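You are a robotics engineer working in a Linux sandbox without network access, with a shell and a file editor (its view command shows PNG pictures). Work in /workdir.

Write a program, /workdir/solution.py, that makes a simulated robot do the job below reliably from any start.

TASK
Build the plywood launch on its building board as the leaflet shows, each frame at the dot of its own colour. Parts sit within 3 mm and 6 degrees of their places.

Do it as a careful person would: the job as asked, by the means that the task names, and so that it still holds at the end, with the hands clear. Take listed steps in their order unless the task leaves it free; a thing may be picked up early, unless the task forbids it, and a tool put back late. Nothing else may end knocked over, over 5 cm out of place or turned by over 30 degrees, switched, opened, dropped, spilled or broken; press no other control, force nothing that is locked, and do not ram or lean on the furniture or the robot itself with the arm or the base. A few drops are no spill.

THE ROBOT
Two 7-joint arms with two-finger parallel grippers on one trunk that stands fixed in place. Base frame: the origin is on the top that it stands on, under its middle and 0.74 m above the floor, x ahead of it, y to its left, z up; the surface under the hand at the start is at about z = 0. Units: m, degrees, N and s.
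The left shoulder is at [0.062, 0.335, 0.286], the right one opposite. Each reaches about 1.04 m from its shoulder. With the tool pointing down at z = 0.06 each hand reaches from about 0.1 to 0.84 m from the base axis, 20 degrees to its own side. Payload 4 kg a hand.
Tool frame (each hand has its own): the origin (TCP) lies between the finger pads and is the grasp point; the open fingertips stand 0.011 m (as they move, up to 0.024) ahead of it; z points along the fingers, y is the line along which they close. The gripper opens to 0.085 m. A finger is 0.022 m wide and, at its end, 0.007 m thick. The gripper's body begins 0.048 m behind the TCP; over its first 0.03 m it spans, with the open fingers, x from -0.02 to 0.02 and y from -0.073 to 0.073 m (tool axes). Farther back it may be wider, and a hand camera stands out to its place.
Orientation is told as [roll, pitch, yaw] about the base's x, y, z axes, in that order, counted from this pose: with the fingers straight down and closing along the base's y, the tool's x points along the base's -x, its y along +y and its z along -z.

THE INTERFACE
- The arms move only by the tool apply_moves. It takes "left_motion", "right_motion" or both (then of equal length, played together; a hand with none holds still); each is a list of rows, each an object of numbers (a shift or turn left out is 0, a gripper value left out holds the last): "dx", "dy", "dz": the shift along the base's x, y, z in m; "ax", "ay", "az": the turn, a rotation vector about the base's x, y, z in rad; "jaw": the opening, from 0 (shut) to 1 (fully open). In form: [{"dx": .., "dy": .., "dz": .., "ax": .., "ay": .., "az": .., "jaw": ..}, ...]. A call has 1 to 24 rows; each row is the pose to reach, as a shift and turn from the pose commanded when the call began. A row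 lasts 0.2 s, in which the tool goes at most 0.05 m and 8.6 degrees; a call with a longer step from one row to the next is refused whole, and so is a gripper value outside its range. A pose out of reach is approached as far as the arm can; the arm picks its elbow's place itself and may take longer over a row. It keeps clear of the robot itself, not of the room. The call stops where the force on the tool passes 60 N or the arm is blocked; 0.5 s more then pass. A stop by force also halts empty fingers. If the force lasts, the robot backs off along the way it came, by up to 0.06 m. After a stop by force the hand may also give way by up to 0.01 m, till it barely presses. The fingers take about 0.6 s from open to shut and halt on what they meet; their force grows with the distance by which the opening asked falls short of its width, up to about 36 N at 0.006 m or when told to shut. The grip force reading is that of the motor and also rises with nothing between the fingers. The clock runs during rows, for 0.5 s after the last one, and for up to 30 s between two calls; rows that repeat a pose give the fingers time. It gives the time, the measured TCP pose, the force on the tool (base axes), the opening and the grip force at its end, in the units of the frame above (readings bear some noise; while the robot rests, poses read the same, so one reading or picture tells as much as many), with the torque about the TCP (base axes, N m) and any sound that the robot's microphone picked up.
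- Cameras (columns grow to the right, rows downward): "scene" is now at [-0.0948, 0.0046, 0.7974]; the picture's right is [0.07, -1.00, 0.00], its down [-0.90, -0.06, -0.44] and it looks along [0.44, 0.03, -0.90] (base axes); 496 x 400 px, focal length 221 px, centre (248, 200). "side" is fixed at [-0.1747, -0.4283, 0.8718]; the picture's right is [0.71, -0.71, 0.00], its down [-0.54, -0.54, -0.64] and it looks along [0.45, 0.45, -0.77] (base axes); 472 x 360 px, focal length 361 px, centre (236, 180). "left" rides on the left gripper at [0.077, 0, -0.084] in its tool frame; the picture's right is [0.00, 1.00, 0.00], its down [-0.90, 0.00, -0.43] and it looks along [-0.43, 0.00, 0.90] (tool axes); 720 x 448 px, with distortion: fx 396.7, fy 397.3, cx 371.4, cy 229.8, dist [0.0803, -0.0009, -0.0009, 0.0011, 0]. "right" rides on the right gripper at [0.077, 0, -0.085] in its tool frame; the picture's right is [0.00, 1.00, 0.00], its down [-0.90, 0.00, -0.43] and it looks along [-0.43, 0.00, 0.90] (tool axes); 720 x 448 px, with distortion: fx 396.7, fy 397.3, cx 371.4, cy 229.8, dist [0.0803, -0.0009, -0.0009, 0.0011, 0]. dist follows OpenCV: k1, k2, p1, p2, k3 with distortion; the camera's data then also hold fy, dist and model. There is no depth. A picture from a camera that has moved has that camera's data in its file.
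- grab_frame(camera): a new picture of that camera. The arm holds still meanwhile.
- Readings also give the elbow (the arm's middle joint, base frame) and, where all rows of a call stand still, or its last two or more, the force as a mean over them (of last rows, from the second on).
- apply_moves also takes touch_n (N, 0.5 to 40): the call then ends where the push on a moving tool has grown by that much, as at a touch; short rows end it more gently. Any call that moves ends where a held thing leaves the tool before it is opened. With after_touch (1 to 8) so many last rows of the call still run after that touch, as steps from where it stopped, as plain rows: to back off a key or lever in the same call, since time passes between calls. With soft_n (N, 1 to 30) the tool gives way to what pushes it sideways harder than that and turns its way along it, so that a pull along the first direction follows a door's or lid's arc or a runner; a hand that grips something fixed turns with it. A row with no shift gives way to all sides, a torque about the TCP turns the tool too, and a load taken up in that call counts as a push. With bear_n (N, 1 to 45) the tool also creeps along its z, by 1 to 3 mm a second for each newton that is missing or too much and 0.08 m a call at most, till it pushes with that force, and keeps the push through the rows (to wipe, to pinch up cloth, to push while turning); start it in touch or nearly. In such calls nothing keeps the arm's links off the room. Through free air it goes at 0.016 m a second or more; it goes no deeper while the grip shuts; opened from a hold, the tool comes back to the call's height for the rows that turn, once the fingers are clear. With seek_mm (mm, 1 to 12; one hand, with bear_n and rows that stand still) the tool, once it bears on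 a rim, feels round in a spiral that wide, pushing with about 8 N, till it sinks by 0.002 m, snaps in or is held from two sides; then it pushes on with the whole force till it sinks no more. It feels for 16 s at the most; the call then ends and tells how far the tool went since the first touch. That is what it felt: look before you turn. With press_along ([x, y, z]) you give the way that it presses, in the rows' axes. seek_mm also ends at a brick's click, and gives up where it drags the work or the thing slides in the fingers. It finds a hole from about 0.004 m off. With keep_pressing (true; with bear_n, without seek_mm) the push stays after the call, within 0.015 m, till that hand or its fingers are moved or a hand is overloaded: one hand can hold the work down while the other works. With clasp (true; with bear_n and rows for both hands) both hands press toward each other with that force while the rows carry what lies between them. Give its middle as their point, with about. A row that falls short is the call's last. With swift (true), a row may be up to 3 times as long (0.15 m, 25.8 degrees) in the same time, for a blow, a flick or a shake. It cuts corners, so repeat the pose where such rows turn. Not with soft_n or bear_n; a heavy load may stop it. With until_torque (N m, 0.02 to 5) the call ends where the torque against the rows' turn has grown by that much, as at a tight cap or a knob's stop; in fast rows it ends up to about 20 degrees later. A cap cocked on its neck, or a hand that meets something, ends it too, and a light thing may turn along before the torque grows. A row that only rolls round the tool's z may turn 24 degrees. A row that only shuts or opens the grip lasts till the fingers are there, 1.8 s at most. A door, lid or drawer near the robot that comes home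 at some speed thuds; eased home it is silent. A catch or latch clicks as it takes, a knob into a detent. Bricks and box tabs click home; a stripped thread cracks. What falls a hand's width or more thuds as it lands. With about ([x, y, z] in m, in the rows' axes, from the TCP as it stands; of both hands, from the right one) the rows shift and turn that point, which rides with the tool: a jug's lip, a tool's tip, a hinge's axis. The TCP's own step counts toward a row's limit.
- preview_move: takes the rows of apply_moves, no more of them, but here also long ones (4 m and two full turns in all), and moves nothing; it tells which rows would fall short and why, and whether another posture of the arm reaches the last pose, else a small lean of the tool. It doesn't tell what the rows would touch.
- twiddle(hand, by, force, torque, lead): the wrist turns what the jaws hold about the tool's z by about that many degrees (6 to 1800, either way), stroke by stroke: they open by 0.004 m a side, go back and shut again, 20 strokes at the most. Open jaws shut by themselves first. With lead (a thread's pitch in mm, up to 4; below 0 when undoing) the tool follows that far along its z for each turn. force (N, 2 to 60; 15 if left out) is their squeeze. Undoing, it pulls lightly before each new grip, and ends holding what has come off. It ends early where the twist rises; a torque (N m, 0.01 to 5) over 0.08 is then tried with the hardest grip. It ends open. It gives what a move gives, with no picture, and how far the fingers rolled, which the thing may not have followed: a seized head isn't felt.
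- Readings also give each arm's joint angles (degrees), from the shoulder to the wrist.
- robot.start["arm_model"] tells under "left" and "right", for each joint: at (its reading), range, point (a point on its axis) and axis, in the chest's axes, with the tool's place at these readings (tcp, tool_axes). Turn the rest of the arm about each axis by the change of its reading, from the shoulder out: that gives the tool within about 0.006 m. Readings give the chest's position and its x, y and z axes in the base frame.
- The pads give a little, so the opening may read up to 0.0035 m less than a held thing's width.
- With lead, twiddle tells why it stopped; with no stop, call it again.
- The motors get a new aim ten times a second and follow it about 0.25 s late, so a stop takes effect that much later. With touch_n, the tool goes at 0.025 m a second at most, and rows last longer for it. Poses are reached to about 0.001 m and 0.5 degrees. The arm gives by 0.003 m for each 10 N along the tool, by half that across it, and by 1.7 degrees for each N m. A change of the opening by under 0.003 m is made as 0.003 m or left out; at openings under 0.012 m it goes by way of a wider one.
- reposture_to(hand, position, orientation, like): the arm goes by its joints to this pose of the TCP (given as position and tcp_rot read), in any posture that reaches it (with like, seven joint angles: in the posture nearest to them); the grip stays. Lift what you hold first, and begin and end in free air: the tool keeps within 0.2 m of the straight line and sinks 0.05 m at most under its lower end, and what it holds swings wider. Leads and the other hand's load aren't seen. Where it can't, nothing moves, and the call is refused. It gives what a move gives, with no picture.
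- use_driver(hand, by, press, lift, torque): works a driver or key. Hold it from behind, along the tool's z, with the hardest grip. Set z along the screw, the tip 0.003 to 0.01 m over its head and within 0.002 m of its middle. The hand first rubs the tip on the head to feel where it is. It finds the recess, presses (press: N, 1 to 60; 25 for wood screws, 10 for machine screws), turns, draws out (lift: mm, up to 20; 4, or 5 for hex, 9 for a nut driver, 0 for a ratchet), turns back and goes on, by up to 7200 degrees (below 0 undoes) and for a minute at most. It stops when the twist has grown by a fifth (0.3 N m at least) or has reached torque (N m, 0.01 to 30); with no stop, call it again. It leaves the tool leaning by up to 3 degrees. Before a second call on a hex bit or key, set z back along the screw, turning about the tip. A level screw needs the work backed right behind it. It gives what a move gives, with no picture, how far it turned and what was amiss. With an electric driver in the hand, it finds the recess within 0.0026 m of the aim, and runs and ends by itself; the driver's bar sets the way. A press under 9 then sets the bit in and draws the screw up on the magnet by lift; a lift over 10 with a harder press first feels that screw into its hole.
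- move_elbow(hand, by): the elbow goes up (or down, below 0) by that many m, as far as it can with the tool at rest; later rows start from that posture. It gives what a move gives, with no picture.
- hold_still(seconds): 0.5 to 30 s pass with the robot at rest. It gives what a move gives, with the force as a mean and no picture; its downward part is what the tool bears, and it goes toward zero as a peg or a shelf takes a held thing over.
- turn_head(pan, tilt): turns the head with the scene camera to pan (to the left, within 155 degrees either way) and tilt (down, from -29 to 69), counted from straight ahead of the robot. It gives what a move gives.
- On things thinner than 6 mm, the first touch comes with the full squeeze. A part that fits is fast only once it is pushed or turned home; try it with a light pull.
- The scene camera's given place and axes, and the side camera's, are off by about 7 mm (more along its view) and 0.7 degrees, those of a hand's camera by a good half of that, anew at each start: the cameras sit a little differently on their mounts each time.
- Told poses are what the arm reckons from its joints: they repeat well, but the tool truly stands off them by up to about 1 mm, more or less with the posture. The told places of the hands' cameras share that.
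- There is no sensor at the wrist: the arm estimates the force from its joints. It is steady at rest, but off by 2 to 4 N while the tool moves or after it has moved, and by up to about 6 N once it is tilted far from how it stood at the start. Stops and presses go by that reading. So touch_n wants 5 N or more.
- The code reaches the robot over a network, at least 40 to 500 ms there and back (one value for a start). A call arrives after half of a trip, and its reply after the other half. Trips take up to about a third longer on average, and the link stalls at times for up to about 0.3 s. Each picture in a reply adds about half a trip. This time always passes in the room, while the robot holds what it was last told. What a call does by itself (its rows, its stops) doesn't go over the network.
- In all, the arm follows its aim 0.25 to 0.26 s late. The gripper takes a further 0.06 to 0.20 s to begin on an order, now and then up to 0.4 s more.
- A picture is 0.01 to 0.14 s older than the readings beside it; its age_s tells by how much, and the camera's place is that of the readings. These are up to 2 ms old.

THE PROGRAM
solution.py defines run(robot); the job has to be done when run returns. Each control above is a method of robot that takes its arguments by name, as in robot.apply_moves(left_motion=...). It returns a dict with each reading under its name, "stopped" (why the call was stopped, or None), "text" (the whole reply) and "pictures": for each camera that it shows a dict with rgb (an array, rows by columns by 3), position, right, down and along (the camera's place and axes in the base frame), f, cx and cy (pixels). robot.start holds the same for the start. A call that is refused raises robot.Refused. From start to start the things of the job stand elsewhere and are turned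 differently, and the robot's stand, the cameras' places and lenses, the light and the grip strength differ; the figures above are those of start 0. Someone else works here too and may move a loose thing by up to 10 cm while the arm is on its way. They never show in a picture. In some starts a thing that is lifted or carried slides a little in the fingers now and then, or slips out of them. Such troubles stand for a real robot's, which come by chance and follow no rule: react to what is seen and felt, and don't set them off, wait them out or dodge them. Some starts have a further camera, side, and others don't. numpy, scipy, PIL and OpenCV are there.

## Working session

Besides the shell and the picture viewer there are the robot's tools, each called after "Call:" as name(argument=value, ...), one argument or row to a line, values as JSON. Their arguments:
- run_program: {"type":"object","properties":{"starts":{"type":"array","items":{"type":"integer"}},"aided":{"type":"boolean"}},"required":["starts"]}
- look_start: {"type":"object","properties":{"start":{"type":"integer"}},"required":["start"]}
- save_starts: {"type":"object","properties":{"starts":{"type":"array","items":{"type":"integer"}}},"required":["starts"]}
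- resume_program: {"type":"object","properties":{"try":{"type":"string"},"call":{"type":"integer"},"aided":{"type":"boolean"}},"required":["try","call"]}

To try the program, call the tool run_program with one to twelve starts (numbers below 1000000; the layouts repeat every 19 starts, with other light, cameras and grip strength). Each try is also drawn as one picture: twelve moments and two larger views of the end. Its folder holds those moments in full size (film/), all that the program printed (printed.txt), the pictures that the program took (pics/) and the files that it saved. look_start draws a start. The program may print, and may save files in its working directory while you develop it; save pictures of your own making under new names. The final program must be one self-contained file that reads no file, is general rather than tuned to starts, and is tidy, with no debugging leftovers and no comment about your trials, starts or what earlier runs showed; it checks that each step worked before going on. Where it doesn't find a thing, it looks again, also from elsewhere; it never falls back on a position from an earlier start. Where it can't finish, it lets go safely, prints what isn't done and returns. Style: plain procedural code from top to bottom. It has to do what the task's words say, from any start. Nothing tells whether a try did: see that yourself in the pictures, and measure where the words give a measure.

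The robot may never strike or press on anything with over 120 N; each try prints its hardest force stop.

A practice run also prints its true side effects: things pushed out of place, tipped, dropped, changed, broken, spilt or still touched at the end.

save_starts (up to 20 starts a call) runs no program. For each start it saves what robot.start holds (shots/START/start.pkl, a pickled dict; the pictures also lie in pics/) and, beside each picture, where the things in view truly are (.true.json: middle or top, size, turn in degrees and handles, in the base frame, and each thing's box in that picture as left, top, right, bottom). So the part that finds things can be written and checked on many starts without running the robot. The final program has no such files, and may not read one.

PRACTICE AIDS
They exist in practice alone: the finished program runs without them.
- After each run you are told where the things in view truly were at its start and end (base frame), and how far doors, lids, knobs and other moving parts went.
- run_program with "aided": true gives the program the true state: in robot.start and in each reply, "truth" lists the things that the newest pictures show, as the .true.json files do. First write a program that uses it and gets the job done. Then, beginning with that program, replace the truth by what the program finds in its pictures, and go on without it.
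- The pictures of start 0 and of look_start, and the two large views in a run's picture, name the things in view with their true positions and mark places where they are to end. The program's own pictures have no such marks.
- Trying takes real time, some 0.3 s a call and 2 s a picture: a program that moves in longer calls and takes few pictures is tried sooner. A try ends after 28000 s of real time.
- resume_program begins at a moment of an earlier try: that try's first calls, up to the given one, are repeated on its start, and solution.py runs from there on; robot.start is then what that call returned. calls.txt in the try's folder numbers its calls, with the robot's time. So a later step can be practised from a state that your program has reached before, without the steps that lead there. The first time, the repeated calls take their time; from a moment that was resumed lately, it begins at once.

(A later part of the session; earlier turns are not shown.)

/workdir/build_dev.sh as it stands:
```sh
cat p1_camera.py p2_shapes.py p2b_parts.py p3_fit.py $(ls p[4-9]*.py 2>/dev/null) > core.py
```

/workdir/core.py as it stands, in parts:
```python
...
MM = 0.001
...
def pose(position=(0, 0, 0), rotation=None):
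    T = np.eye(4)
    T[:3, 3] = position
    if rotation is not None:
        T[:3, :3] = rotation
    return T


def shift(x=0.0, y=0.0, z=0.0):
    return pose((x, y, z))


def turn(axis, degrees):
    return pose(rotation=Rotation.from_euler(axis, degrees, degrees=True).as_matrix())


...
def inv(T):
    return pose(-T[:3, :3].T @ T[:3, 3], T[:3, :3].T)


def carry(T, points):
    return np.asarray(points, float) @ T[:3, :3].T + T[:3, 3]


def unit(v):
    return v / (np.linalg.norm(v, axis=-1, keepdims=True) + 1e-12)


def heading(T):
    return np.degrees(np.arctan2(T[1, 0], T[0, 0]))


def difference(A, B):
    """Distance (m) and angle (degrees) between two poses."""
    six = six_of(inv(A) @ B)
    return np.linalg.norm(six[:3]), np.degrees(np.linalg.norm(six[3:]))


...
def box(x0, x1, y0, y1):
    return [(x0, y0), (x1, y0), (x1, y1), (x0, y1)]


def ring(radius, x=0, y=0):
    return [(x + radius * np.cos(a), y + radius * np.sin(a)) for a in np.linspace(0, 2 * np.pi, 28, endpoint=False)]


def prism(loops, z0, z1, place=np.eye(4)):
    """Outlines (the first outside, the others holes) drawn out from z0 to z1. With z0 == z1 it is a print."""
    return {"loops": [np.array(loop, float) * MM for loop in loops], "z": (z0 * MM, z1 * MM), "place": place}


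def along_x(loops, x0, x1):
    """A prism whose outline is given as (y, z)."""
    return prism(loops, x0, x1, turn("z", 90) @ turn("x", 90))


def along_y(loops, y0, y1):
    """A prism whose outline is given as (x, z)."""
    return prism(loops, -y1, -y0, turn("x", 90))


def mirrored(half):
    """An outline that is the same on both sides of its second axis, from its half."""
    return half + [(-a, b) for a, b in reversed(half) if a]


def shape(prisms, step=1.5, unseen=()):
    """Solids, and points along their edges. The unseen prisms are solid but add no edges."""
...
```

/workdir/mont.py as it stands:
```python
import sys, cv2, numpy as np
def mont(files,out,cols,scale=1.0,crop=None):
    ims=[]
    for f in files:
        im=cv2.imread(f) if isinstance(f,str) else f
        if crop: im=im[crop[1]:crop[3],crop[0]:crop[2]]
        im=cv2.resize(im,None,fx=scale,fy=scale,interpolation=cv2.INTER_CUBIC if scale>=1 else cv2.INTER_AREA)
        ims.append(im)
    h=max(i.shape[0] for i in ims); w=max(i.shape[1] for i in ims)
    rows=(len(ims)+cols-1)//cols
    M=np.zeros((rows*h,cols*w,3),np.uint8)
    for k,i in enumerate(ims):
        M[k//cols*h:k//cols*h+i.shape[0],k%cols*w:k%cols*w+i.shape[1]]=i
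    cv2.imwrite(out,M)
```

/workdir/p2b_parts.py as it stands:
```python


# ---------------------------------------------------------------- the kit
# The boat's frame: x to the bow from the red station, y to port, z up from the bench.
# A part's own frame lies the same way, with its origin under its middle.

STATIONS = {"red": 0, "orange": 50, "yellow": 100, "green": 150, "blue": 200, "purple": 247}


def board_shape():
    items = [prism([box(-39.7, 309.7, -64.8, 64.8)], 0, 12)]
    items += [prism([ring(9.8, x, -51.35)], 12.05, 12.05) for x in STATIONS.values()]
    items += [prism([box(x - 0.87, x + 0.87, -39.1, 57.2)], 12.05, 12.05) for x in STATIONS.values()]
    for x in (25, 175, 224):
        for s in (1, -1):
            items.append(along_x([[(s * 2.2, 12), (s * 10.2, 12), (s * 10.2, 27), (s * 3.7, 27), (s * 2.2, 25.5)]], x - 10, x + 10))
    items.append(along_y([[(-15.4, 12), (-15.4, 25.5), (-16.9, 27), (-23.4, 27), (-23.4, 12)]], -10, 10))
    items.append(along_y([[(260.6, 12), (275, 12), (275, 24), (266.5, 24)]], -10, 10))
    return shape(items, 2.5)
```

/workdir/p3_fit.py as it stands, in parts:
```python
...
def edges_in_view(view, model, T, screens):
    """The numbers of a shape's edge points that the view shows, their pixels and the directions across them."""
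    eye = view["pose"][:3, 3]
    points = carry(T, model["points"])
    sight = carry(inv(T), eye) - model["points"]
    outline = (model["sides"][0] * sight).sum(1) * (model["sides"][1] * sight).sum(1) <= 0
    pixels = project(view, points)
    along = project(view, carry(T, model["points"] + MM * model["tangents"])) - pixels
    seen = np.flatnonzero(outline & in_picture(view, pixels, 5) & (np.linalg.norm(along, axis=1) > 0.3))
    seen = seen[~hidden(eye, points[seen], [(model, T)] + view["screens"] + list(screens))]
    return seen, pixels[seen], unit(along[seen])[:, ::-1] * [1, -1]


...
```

```bash
cd /workdir; cat >> p2b_parts.py <<'E'


def keel_shape():
    top = []
    for x in reversed(STATIONS.values()):
        top += [(x + 4.7, 36), (x + 2.2, 33.5), (x + 2.2, 18), (x - 2.2, 18), (x - 2.2, 33.5), (x - 4.7, 36)]
    outline = [(-15, 0), (260, 0), (291, 62), (268, 62), (257, 36)] + top + [(-15, 36)]
    return shape([along_y([[(x - 138, z) for x, z in outline]], -2, 2)])


def frame_shape(colour):
    w = {"red": 35, "orange": 42.5, "yellow": 49, "green": 46, "blue": 38.5, "purple": 23}[colour]
    half = [(0, 18), (2.2, 18), (2.2, 2.5), (4.7, 0), (0.55 * w, 0), (0.85 * w, 18), (w, 49), (w, 62)]
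    if colour != "purple":
        half += [(25.7, 62), (24.2, 60.5), (24.2, 52), (19.8, 52), (19.8, 60.5), (18.3, 62)]
    if colour not in ("orange", "blue"):
        half += [(8, 62), (8, 67.5), (6.5, 69)]
    return shape([along_x([mirrored(half)], -2, 2)] + [along_x([ring(10, 0, 43)], x, x) for x in (-2.05, 2.05)])


def deck_shape(edge, middle, slots, extras):
    outline = [(x - middle, y) for x, y in edge] + [(x - middle, -y) for x, y in reversed(edge)]
    return shape([prism([outline] + [box(x - middle - 2.8, x - middle + 2.8, -8.6, 8.6) for x in slots], 0, 4)] + extras)


def wheelhouse_shape():
    items = [prism([box(-25, 25, -22, 22), box(-22, 22, -19, 19)], 0, 44)]
    items += [along_x([box(y - 5.6, y + 5.6, 24.5, 38)], 25.05, 25.05) for y in (-13.5, 0, 13.5)]
    return shape(items)


SHAPES = {
    "board": board_shape(),
    "keel": keel_shape(),
    **{colour + " frame": frame_shape(colour) for colour in STATIONS},
    "saddle": shape([along_x([mirrored([(0, 10), (2.3, 10), (2.3, 2), (4.3, 0), (12, 0), (12, 22)])], -20, 20)]),
    "stringer": shape([along_y([mirrored([(103, 5), (104, 0), (113, 0), (113, 15)])], -2, 2)]),
    "aft deck": deck_shape([(-15, 35), (0, 38), (50, 45.5), (100, 52), (124, 52)], 54.5, (0, 100),
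                           [prism([box(-12, 33, -15.5, 15.5)], 4, 18), prism([ring(6.5, 10.5)], 18, 32),
                            prism([ring(2.5, -40.5, 24)], 4, 16), prism([ring(2.5, -40.5, -24)], 4, 16)]),
    "fore deck": deck_shape([(126, 52), (150, 49), (200, 41.5), (247, 26), (293, 3)], 209.5, (150, 247),
                            [prism([box(-40, 3, -18.5, 18.5)], 4, 18)]),
    "wheelhouse": wheelhouse_shape(),
    "roof": shape([prism([box(-21.5, 21.5, -18.5, 18.5)], 0, 6), prism([box(-28.5, 28.5, -25.5, 25.5)], 6, 10),
                   prism([ring(8), ring(3.3)], 10, 24)]),
    "funnel": shape([prism([ring(12), ring(7)], 0, 30), prism([ring(12), ring(7)], 30, 42)]),
    "bollard": shape([prism([ring(6.5)], 0, 16), prism([ring(8)], 16, 20)]),
    "mast": shape([prism([ring(3)], 0, 70), prism([ring(4)], 70, 80)]),
}


# ---------------------------------------------------------------- the hand

TOOL_DOWN = pose(rotation=np.diag([-1.0, 1.0, -1.0]))
CAMERA_MOUNT = pose((0.077, 0, -0.0845), np.array([[0, -0.90183, -0.43209], [1, 0, 0], [0, -0.43209, 0.90183]]))
FULL_OPENING = 0.085


def fingertip(opening):
    """How far the fingertips stand ahead of the TCP."""
    return np.sqrt(0.05715 ** 2 - (opening / 2 - 0.006) ** 2) - 0.033


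def hand_boxes(opening):
    """The hand as boxes (x0, x1, y0, y1, z0, z1) in the tool's frame, in mm; those that its camera can see come first."""
    y, tip = opening / 2 / MM, fingertip(opening) / MM
    finger = [(-11, 11, y, y + 7, tip - 38, tip), (-11, 11, y, y + 13, tip - 40, tip - 6),
              (-14, 14, y, y + 30, tip - 58, tip - 39), (-19.5, 19.5, y - 1, y + 13, -70, tip - 48),
              (-14, 14, y + 13, 60 + y / 3, -80, tip - 56)]
    return np.array(finger + [(a, b, -d, -c, e, f) for a, b, c, d, e, f in finger]
                    + [(-20, 20, -42, 42, -100, -48), (-38, 38, -38, 38, -170, -96), (-56, -32, -20, 20, -124, -81),
                       (38, 98, -22, 22, -130, -81), (30, 80, -46, 46, -175, -128)])


def hand_shape(opening):
    return shape([], unseen=[prism([box(a - 1, b + 1, c - 0.3, d + 0.3)], e, f + 1) for a, b, c, d, e, f in hand_boxes(opening)[:10]])


def hand_corners(opening):
    return np.array([(x, y, z) for b in hand_boxes(opening) for x in b[:2] for y in b[2:4] for z in b[4:]]) * MM
E
cat > p4_arm.py <<'E'


# ---------------------------------------------------------------- what the program knows as it goes

HANDS = ("left", "right")
cell = {"robot": None, "reading": None, "board": None, "mount": {}, "held": {}, "things": {}, "fixtures": []}


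class Trouble(Exception):
    """A step that didn't work out."""


def other(hand):
    return HANDS[1 - HANDS.index(hand)]


def tool_pose(hand):
    reading = cell["reading"]
    rotation = Rotation.from_euler("xyz", reading[hand + "_tcp_rot"], degrees=True).as_matrix()
    return pose(reading[hand + "_position"], rotation) @ TOOL_DOWN


def joints(hand):
    return np.array(cell["reading"][hand + "_joint angles"], float)


def opening(hand):
    return float(np.clip(cell["reading"][hand + "_opening"], 0, FULL_OPENING))


# ---------------------------------------------------------------- the arms' kinematics

def arm_chain(hand, angles):
    """For rows of joint angles: a point on each joint's axis, the axes, and the tool's pose."""
    start = cell["robot"].start
    model = start["arm_model"][hand]
    turns = np.radians(angles - model["at"])
    R = np.tile(np.array(start["chest axes"], float).T, (len(angles), 1, 1))
    p = np.tile(np.array(start["chest position"], float), (len(angles), 1))
    points, axes = [], []
    for k, (point, axis) in enumerate(zip(np.array(model["point"]), unit(np.array(model["axis"])))):
        points.append(R @ point + p)
        axes.append(R @ axis)
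        R = R @ Rotation.from_rotvec(turns[:, k, None] * axis).as_matrix()
        p = points[-1] - R @ point
    tools = np.tile(np.eye(4), (len(angles), 1, 1))
    tools[:, :3, :3] = R @ np.array(model["tool_axes"]).T
    tools[:, :3, 3] = R @ np.array(model["tcp"]) + p
    return np.stack(points, 1), np.stack(axes, 1), tools


def reach(hand, angles, goal, rounds=12):
    """From each row of joint angles, the least change that brings the tool to the goal; and whether it got there."""
    angles = np.array(angles, float)
    for _ in range(rounds):
        points, axes, tools = arm_chain(hand, angles)
        miss = np.c_[goal[:3, 3] - tools[:, :3, 3],
                     0.3 * Rotation.from_matrix(goal[:3, :3] @ tools[:, :3, :3].transpose(0, 2, 1)).as_rotvec()]
        there = np.linalg.norm(miss, axis=1) < 0.3 * MM
        if there.all():
            break
        J = np.concatenate([np.cross(axes, tools[:, None, :3, 3] - points), 0.3 * axes], 2)
        step = (J @ np.linalg.solve(J.transpose(0, 2, 1) @ J + 1e-4 * np.eye(6), miss[..., None]))[..., 0]
        angles += np.degrees(step / np.maximum(1, abs(step).max(1, keepdims=True) / 0.6))
    return angles, there


def joint_room(hand, angles):
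    """Degrees to spare at the tightest joint; the joints that turn about the links count less."""
    limits = np.array(cell["robot"].start["arm_model"][hand]["range"])
    return (np.minimum(angles - limits[:, 0], limits[:, 1] - angles) * [0.4, 1, 0.4, 2, 0.4, 1, 0.4]).min(1)


def arm_balls(points):
    """Middles and radii of balls that cover the arm from the shoulder to the wrist's last joint."""
    links = [(1, 3, (0, 0.25, 0.5, 0.75)), (3, 5, (0, 0.25, 0.5, 0.75)), (5, 6, (0, 0.35, 0.7, 1))]
    middles = [points[:, a] + t * (points[:, b] - points[:, a]) for a, b, steps in links for t in steps]
    return np.stack(middles, 1), np.array([65, 55, 50, 55, 70, 50, 45, 45, 60, 45, 42, 42]) * MM


# ---------------------------------------------------------------- the room

def to_segment(points, a, b):
    a, b = np.array(a, float), np.array(b, float)
    t = np.clip((points - a) @ (b - a) / ((b - a) @ (b - a)), 0, 1)
    return np.linalg.norm(points - a - t[..., None] * (b - a), axis=-1)


def to_box(points, low, high):
    beyond = np.maximum(low - points, points - high)
    return np.linalg.norm(np.maximum(beyond, 0), axis=-1) + np.minimum(beyond.max(-1), 0)


def to_furniture(points):
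    """Distance to the two walls and the two leaflets, which stand fixed behind the building board."""
    x, y, z = np.moveaxis(carry(inv(cell["board"]), points), -1, 0)
    beside = np.minimum(abs(x - 0.082), abs(x - 0.822)) - 0.222
    before = np.maximum(0.843 * (0.287 - y) + 0.538 * z, z - 0.265)
    leaflets = np.where((beside > 0) & (before > 0), np.hypot(beside, before), np.maximum(beside, before))
    return np.minimum(leaflets, np.minimum(x + 0.44, 0.505 - y))


def to_column(points, hand):
    foot = arm_chain(hand, joints(hand)[None])[0][0, 0]
    return np.minimum(to_segment(points, (*foot[:2], 0), (*foot[:2], 0.2)) - 0.048,
                      np.linalg.norm(points - (*foot[:2], 0.286), axis=-1) - 0.068)


def to_robot(points, hand):
    """Distance to the head's post and to the other arm."""
    post = np.minimum(to_segment(points, (-0.01, 0, 0.09), (-0.12, 0, 0.8)) - 0.03,
                      to_box(points, np.array([-0.07, -0.045, 0]), np.array([0.07, 0.045, 0.095])))
    places, _, tools = arm_chain(other(hand), joints(other(hand))[None])
    middles, radii = arm_balls(places)
    middles = np.r_[middles[0], carry(tools[0], [(0, 0, -0.03), (0.03, 0, -0.1)])]
    arm = (np.linalg.norm(points[..., None, :] - middles, axis=-1) - np.r_[radii, 0.07, 0.08]).min(-1)
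    return np.minimum(np.minimum(post, arm), to_column(points, other(hand)))


def arm_room(hand, angles, load):
    """For rows of joint angles, the room (m) about the arm and about the points that ride with the tool."""
    points, _, tools = arm_chain(hand, angles)
    middles, radii = arm_balls(points)
    arm = np.minimum(np.minimum(to_furniture(middles), to_robot(middles, hand)), middles[..., 2] - 0.09)
    arm[:, 6:] = np.minimum(arm[:, 6:], to_column(middles[:, 6:], hand))
    riders = load @ tools[:, :3, :3].transpose(0, 2, 1) + tools[:, None, :3, 3]
    about = np.minimum(np.minimum(to_furniture(riders), to_robot(riders, hand)), to_column(riders, hand))
    return np.minimum((arm - radii)[:, 1:].min(1), about.min(1))


def best_posture(hand, goals, load):
    """Joint angles at the first of the goals from which the arm goes best along all of them, and their cost."""
    shoulder = arm_chain(hand, joints(hand)[None])[0][0, 1]
    side = 1 if hand == "left" else -1
    to_wrist = carry(goals[0], (0, 0, -0.31)) - shoulder
    bearing = np.degrees(np.arctan2(to_wrist[1], to_wrist[0]))
    last = side * (heading(goals[0] @ TOOL_DOWN) - bearing)
    seeds = [(-side * bearing + k * swing, 15 + 0.4 * abs(swing), swing, 105, 0, 60, 180 - last)
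             for swing in (-75, -50, -25, -10, 0, 10, 25, 50, 75) for k in (0.4, 0.9)]
    angles, good = reach(hand, seeds, goals[0], 16)
    first = angles = (angles[good] + 180) % 360 - 180
    cost = np.zeros(len(first))
    for goal in goals:
        if not len(first):
            break
        angles, there = reach(hand, angles, goal)
        spare, room = joint_room(hand, angles), arm_room(hand, angles, load)
        elbow = arm_chain(hand, angles)[0][:, 3, 2]
        cost = np.maximum(cost, 0.1 * np.maximum(15 - spare, 0) + 60 * np.maximum(0.04 - room, 0) + 3 * (0.71 - elbow)
                          + 0.003 * abs(angles[:, 2]))
        good = there & (spare > 4) & (room > 0.006)
        first, angles, cost = first[good], angles[good], cost[good]
    return (first[np.argmin(cost)], cost.min()) if len(first) else (None, np.inf)


# ---------------------------------------------------------------- things on the bench

def obstacles(without=None):
    """All that stands on the bench, as (shape, pose)."""
    return cell["fixtures"] + [(SHAPES[thing["kind"]], thing["pose"]) for thing in cell["things"].values()
                               if thing["pose"] is not None and thing is not without]


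def cloud(things):
    return np.concatenate([carry(T, model["points"]) for model, T in things] + [np.zeros((0, 3))])


def skyline():
    """A function that gives the height of the highest thing within about 3 cm of points."""
    def index(points):
        return tuple(np.moveaxis(np.clip((points[..., :2] + 1) / 0.01, 0, 199).astype(int), -1, 0))

    points = cloud(obstacles())
    heights = np.full((200, 200), 0.05 if cell.get("surveyed") else 0.11, np.float32)
    np.maximum.at(heights, index(points), points[:, 2])
    heights = cv2.dilate(heights, np.ones((7, 7)))
    return lambda places: heights[index(places)]


def hand_room(tool, width, points):
    """The distance from the hand at this pose and opening to the nearest of the points."""
    local = carry(inv(tool), points)
    local = local[(abs(local[:, :2]) < 0.12).all(1)]
    boxes = hand_boxes(width) * MM
    return min([to_box(local, b[0::2], b[1::2]).min(initial=0.05) for b in boxes])


def load_of(hand):
    """Points of the hand and of what it holds, in the tool's frame."""
    points = hand_corners(opening(hand))
    if hand in cell["held"]:
        thing = cell["held"][hand]
        own = SHAPES[thing["kind"]]["points"]
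        points = np.r_[points, carry(thing["in hand"], own[::max(1, len(own) // 60)])]
    return points


# ---------------------------------------------------------------- moving

def send(command, **arguments):
    try:
        cell["reading"] = getattr(cell["robot"], command)(**arguments)
    except cell["robot"].Refused as refusal:
        raise Trouble(f"{command} was refused: {refusal}") from None
    return cell["reading"]


def rows_to(hand, goal, step):
    now = tool_pose(hand)
    way = np.r_[goal[:3, 3] - now[:3, 3], Rotation.from_matrix(goal[:3, :3] @ now[:3, :3].T).as_rotvec()]
    count = int(np.ceil(max(min(np.linalg.norm(way[:3]) / step, 24), np.linalg.norm(way[3:]) / 0.12, 1)))
    return [dict(zip(("dx", "dy", "dz", "ax", "ay", "az"), (way * k / count).tolist())) for k in range(1, count + 1)]


def move(hand, goal, step=0.03, **options):
    """A short, straight move of the tool."""
    return send("apply_moves", **{hand + "_motion": rows_to(hand, goal, step)}, **options)


def move_freely(hand, goal, step=0.03):
    stopped = move(hand, goal, step)["stopped"]
    distance, angle = difference(tool_pose(hand), goal)
    if stopped or distance > 0.004 or angle > 2:
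        raise Trouble(f"the {hand} hand didn't get there ({stopped or 'out of reach'})")


def set_opening(hand, width):
    send("apply_moves", **{hand + "_motion": [{"jaw": float(np.clip(width / FULL_OPENING, 0, 1))}] * 2})


def way_is_clear(hand, start, end, load, heights):
    """Whether the arm can go straight by its joints between two postures."""
    angles = np.linspace(start, end, max(3, int(abs(end - start).max() / 4)))
    tools = arm_chain(hand, angles)[2]
    riders = load @ tools[:, :3, :3].transpose(0, 2, 1) + tools[:, None, :3, 3]
    room, tcp = arm_room(hand, angles, load), tools[:, :3, 3]
    return (room.min() > min(0.02, room[0] - 0.002, room[-1] - 0.002) and (riders[..., 2] - heights(riders)).min() > 0.018
            and to_segment(tcp, tcp[0], tcp[-1] + 1e-6).max() < 0.16 and tcp[:, 2].min() > min(tcp[[0, -1], 2]) - 0.04)


def reposture(hand, goal, angles):
    rotation = Rotation.from_matrix(goal[:3, :3] @ TOOL_DOWN[:3, :3]).as_euler("xyz", degrees=True)
    stopped = send("reposture_to", hand=hand, position=goal[:3, 3].tolist(), orientation=rotation.tolist(), like=angles.tolist())["stopped"]
    if stopped:
        raise Trouble(f"the {hand} arm was stopped on its way ({stopped})")


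def raised(T, height):
    return shift(z=max(0, height - T[2, 3])) @ T


def travel(hand, goal, angles=None):
    """Takes the tool up, over everything on the bench, and down to the goal."""
    load, heights = load_of(hand), skyline()
    if angles is None:
        angles = best_posture(hand, [goal], load)[0]
    if angles is None:
        raise Trouble(f"the {hand} arm has no posture for the place")
    here = tool_pose(hand)
    for detour in (False, True):
        for height in (0, 0.11, 0.14, 0.17, 0.2, 0.24, 0.28, 0.33):
            stops = [raised(here, height), raised(goal, height)]
            ends = [reach(hand, [q], T) for q, T in zip((joints(hand), angles), stops)]
            if not all(there[0] and joint_room(hand, q)[0] > 1 for q, there in ends):
                continue
            way = [q[0] for q, _ in ends]
            ways = [way]
            if detour:
                middle = (way[0] + way[1]) / 2
                ways = [[way[0], np.r_[middle[0] + swing, lean, 0, bend, 0, 180 - lean - bend, middle[6]], way[1]]
                        for swing in (0, 20, -20) for lean, bend in ((5, 120), (15, 105), (0, 105), (30, 85))]
            for way in ways:
                if all(way_is_clear(hand, a, b, load, heights) for a, b in zip(way, way[1:])):
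                    if stops[0][2, 3] > here[2, 3] + 0.003:
                        move_freely(hand, stops[0])
                    if detour:
                        reposture(hand, arm_chain(hand, way[1][None])[2][0], way[1])
                    reposture(hand, stops[1], way[-1])
                    if stops[1][2, 3] > goal[2, 3] + 0.003:
                        move_freely(hand, goal)
                    return
    raise Trouble(f"the {hand} arm has no clear way")


def upright(position, yaw, lean=0):
    """The tool pointing down; a lean above 0 tips the fingers toward the camera's side."""
    return pose(position) @ turn("z", yaw) @ turn("y", lean) @ TOOL_DOWN


def park(hand):
    """Takes the hand up and aside, out of the other arm's way."""
    if hand == "left":
        goal = upright((0.33, cell["board"][1, 3] + 0.28, 0.3), 180)
    else:
        goal = upright((0.27, -0.6, 0.3), 130)
    if difference(tool_pose(hand), goal)[0] > 0.02:
        travel(hand, goal)
E
cat > p5_see.py <<'E'


# ---------------------------------------------------------------- pictures

def take_picture(camera):
    picture = send("grab_frame", camera=camera)["pictures"][camera]
    u, _, v = np.linalg.svd(np.array([picture["right"], picture["down"], picture["along"]], float).T)
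    view = {"camera": camera, "rgb": np.ascontiguousarray(picture["rgb"], np.uint8), "told": pose(picture["position"], u @ v),
            "K": np.array([[picture["f"], 0, picture["cx"]], [0, picture.get("fy", picture["f"]), picture["cy"]], [0, 0, 1.0]]),
            "dist": np.array(picture.get("dist", np.zeros(5)), float), "screens": []}
    view["pose"] = view["told"] @ cell["mount"].get(camera, np.eye(4))
    if camera in HANDS:
        view["tool"] = view["told"] @ inv(CAMERA_MOUNT)
        view["opening"] = opening(camera)
        view["screens"] = [(hand_shape(opening(camera)), view["tool"])]
    return view


def looking_at(point, distance, yaw, lean):
    """The tool's pose that puts the point in the middle of its camera's picture."""
    T = upright((0, 0, 0), yaw, lean)
    return pose(point - carry(T @ CAMERA_MOUNT, (0, 0, distance))) @ T
E
sed -i 's/(np.linalg.norm(along, axis=1) > 0.3))/(np.linalg.norm(along, axis=1) * np.linalg.norm(sight, axis=1) > 0.2 * MM * view["K"][0, 0]))/' p3_fit.py
sh build_dev.sh
cat >> dev.py <<'E'
import pickle
class Fake:
    class Refused(Exception): pass
    def __init__(s,n):
        s.start=pickle.load(open(f'shots/{n}/start.pkl','rb')); s.r=dict(s.start); s.log=[]
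    def reposture_to(s,hand,position,orientation,like):
        s.log.append((hand,'repost',np.round(position,3).tolist(),np.round(orientation).tolist(),np.round(like).tolist()))
        s.r=dict(s.r); s.r[hand+'_position']=position; s.r[hand+'_tcp_rot']=orientation; s.r[hand+'_joint angles']=like; return s.r
    def apply_moves(s,**k):
        hand=[h for h in HANDS if h+'_motion' in k][0]; row=k[hand+'_motion'][-1]; T=tool_pose(hand); s.r=dict(s.r)
        g=lambda a:[row.get(c,0) for c in a]
        T=pose(T[:3,3]+g(('dx','dy','dz')),Rotation.from_rotvec(g(('ax','ay','az'))).as_matrix()@T[:3,:3])
        s.r[hand+'_joint angles']=reach(hand,[joints(hand)],T)[0][0].tolist(); s.r[hand+'_position']=T[:3,3].tolist()
        s.r[hand+'_tcp_rot']=Rotation.from_matrix(T[:3,:3]@TOOL_DOWN[:3,:3]).as_euler('xyz',degrees=True).tolist()
        if 'jaw' in row: s.r[hand+'_opening']=row['jaw']*.085
        s.log.append((hand,'move',np.round(T[:3,3],3).tolist())); return s.r
def truth(n):
    return json.load(open(f'shots/{n%19}/pics/000_scene.true.json'))['things']
def true_board(n):
    k=truth(n)[0]['centre']; return shift(k[0]-.205,k[1]+.138,0)@turn('z',-90)
def fake(n):
    F=Fake(n); cell.update(robot=F,reading=F.r,board=true_board(n),mount={},held={},things={},fixtures=[]); return F
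E
cat > t2.py <<'E'
from dev import *
import time
VIEWS={'left':[(-230,200,.42,180,25),(-200,-110,.40,180,0),(90,140,.40,180,20),(110,-60,.36,-100,10),(110,0,.28,110,5)],
'right':[(430,270,.42,180,25),(440,-110,.42,180,0),(180,-130,.40,190,0),(190,110,.38,100,15),(150,0,.28,-110,5)]}
for n in range(19):
    F=fake(n); t=time.time(); out=[]
    try:
        park('right')
        for h in HANDS:
            for x,y,d,yaw,lean in VIEWS[h]:
                T=looking_at(carry(cell['board'],(x*MM,y*MM,0)),d,yaw,lean); q,c=best_posture(h,[T],load_of(h)); out.append(round(float(c),1))
                if q is not None:
                    k=len(F.log); travel(h,T,q)
                    if len(F.log)-k>1: out.append('+%d'%(len(F.log)-k))
            park(h)
    except Trouble as e: print(e)
    print(n,cell['board'][:2,3].round(3),out,round(time.time()-t,1))
for l in F.log: print(l)
E
python3 t2.py
```

```text
0 [0.24  0.205] [0.0, 0.1, 0.0, 0.4, 0.0, 0.0, 0.0, 0.1, 0.2, 0.1] 0.2
1 [0.29  0.255] [0.0, 0.0, 0.0, 0.0, 0.0, 0.0, 0.0, 0.1, 0.3, 0.2] 0.2
2 [0.29  0.155] [0.0, 0.0, 0.0, 0.1, 0.1, 0.0, 0.0, 0.0, 0.1, 0.1] 0.2
3 [0.29  0.055] [0.0, 0.0, 0.1, 0.2, 0.2, 0.0, 0.0, 0.0, 0.1, 0.0] 0.2
4 [0.29  0.105] [0.0, 0.0, 0.1, 0.2, 0.1, 0.0, 0.0, 0.0, 0.1, 0.1] 0.2
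5 [0.29  0.055] [0.0, 0.0, 0.1, 0.2, 0.2, 0.0, 0.0, 0.0, 0.1, 0.0] 0.2
6 [0.24  0.205] [0.0, 0.1, 0.0, 0.4, 0.0, 0.0, 0.0, 0.0, 0.2, 0.1] 0.2
7 [0.24  0.205] [0.0, 0.1, 0.0, 0.4, 0.0, 0.0, 0.0, 0.0, 0.2, 0.1] 0.3
8 [0.24  0.005] [0.1, 0.2, 0.1, 0.4, 0.2, 0.0, 0.0, 0.0, 0.0, 0.0] 0.2
9 [0.19  0.155] [0.1, 1.0, 0.0, 0.6, 0.0, 0.0, 0.1, 0.0, 0.1, 0.1] 0.2
10 [0.29  0.155] [0.0, 0.0, 0.0, 0.1, 0.1, 0.0, 0.0, 0.0, 0.1, 0.1] 0.2
11 [0.29  0.255] [0.0, 0.0, 0.0, 0.0, 0.0, 0.0, 0.0, 0.1, 0.3, 0.2] 0.2
12 [0.19  0.055] [0.1, 0.5, 0.1, 0.3, 0.1, 0.0, 0.1, 0.0, 0.0, 0.0] 0.2
13 [0.19  0.105] [0.1, 1.0, 0.0, 0.3, 0.1, 0.0, 0.1, 0.0, 0.1, 0.0] 0.3
14 [0.19  0.055] [0.1, 0.5, 0.1, 0.3, 0.1, 0.0, 0.1, 0.0, 0.0, 0.0] 0.2
15 [0.24  0.205] [0.0, 0.1, 0.0, 0.4, 0.0, 0.0, 0.0, 0.0, 0.2, 0.1] 0.3
16 [0.29  0.255] [0.0, 0.0, 0.0, 0.0, 0.0, 0.0, 0.0, 0.1, 0.3, 0.2] 0.3
17 [0.19  0.155] [0.1, 1.0, 0.0, 0.6, 0.0, 0.0, 0.1, 0.0, 0.1, 0.1] 0.3
18 [0.29  0.055] [0.0, 0.0, 0.1, 0.2, 0.2, 0.0, 0.0, 0.0, 0.1, 0.0] 0.3
('right', 'repost', [0.27, -0.6, 0.3], [0.0, 0.0, 130.0], [-53.0, 6.0, -0.0, 102.0, 0.0, 72.0, 2.0])
('left', 'repost', [0.46, 0.285, 0.311], [0.0, 25.0, 180.0], [10.0, -3.0, 1.0, 114.0, 6.0, 44.0, -12.0])
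('left', 'repost', [0.276, 0.255, 0.276], [0.0, 0.0, 180.0], [19.0, -9.0, 0.0, 120.0, 0.0, 68.0, -19.0])
('left', 'repost', [0.426, -0.035, 0.292], [0.0, 20.0, 180.0], [53.0, 21.0, -2.0, 87.0, 19.0, 62.0, -62.0])
('left', 'repost', [0.236, -0.02, 0.25], [0.0, 10.0, -100.0], [96.0, 23.0, 41.0, 94.0, -8.0, 76.0, -134.0])
('left', 'repost', [0.3, -0.082, 0.171], [0.0, 5.0, 110.0], [59.0, 27.0, 0.0, 98.0, -1.0, 50.0, 12.0])
('left', 'repost', [0.33, 0.335, 0.3], [0.0, 0.0, 180.0], [-1.0, -4.0, -0.0, 112.0, -0.0, 72.0, 1.0])
('right', 'repost', [0.53, -0.375, 0.311], [0.0, 25.0, 180.0], [-9.0, 7.0, -1.0, 104.0, -5.0, 44.0, 10.0])
('right', 'repost', [0.284, -0.385, 0.294], [0.0, 0.0, 180.0], [-14.0, -9.0, 0.0, 117.0, 0.0, 72.0, 14.0])
('right', 'repost', [0.254, -0.108, 0.276], [0.0, 0.0, -170.0], [48.0, 1.0, -0.0, 112.0, 0.0, 67.0, -38.0])
('right', 'repost', [0.403, -0.152, 0.272], [-0.0, 15.0, 100.0], [35.0, 17.0, -3.0, 94.0, 15.0, 76.0, -123.0])
('right', 'repost', [0.3, -0.068, 0.171], [0.0, 5.0, -110.0], [45.0, 14.0, -1.0, 119.0, -3.0, 42.0, 26.0])
('right', 'repost', [0.27, -0.6, 0.3], [0.0, 0.0, 130.0], [-52.0, 6.0, -0.0, 102.0, 0.0, 72.0, 2.0])
```

```bash
cd /workdir && ls && cat build_dev.sh && wc -l p*.py dev.py
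```

```text
ba.py
build_dev.sh
core.py
dev.py
ex.py
lib0.py
mont.py
p1_camera.py
p2_shapes.py
p2b_parts.py
p3_fit.py
p4_arm.py
p5_see.py
pics
runs
shots
solution.py
start0
t1.py
t2.py
view
cat p1_camera.py p2_shapes.py p2b_parts.py p3_fit.py $(ls p[4-9]*.py 2>/dev/null) > core.py
   96 p1_camera.py
   89 p2_shapes.py
   99 p2b_parts.py
   92 p3_fit.py
  297 p4_arm.py
   22 p5_see.py
  102 dev.py
  797 total
```

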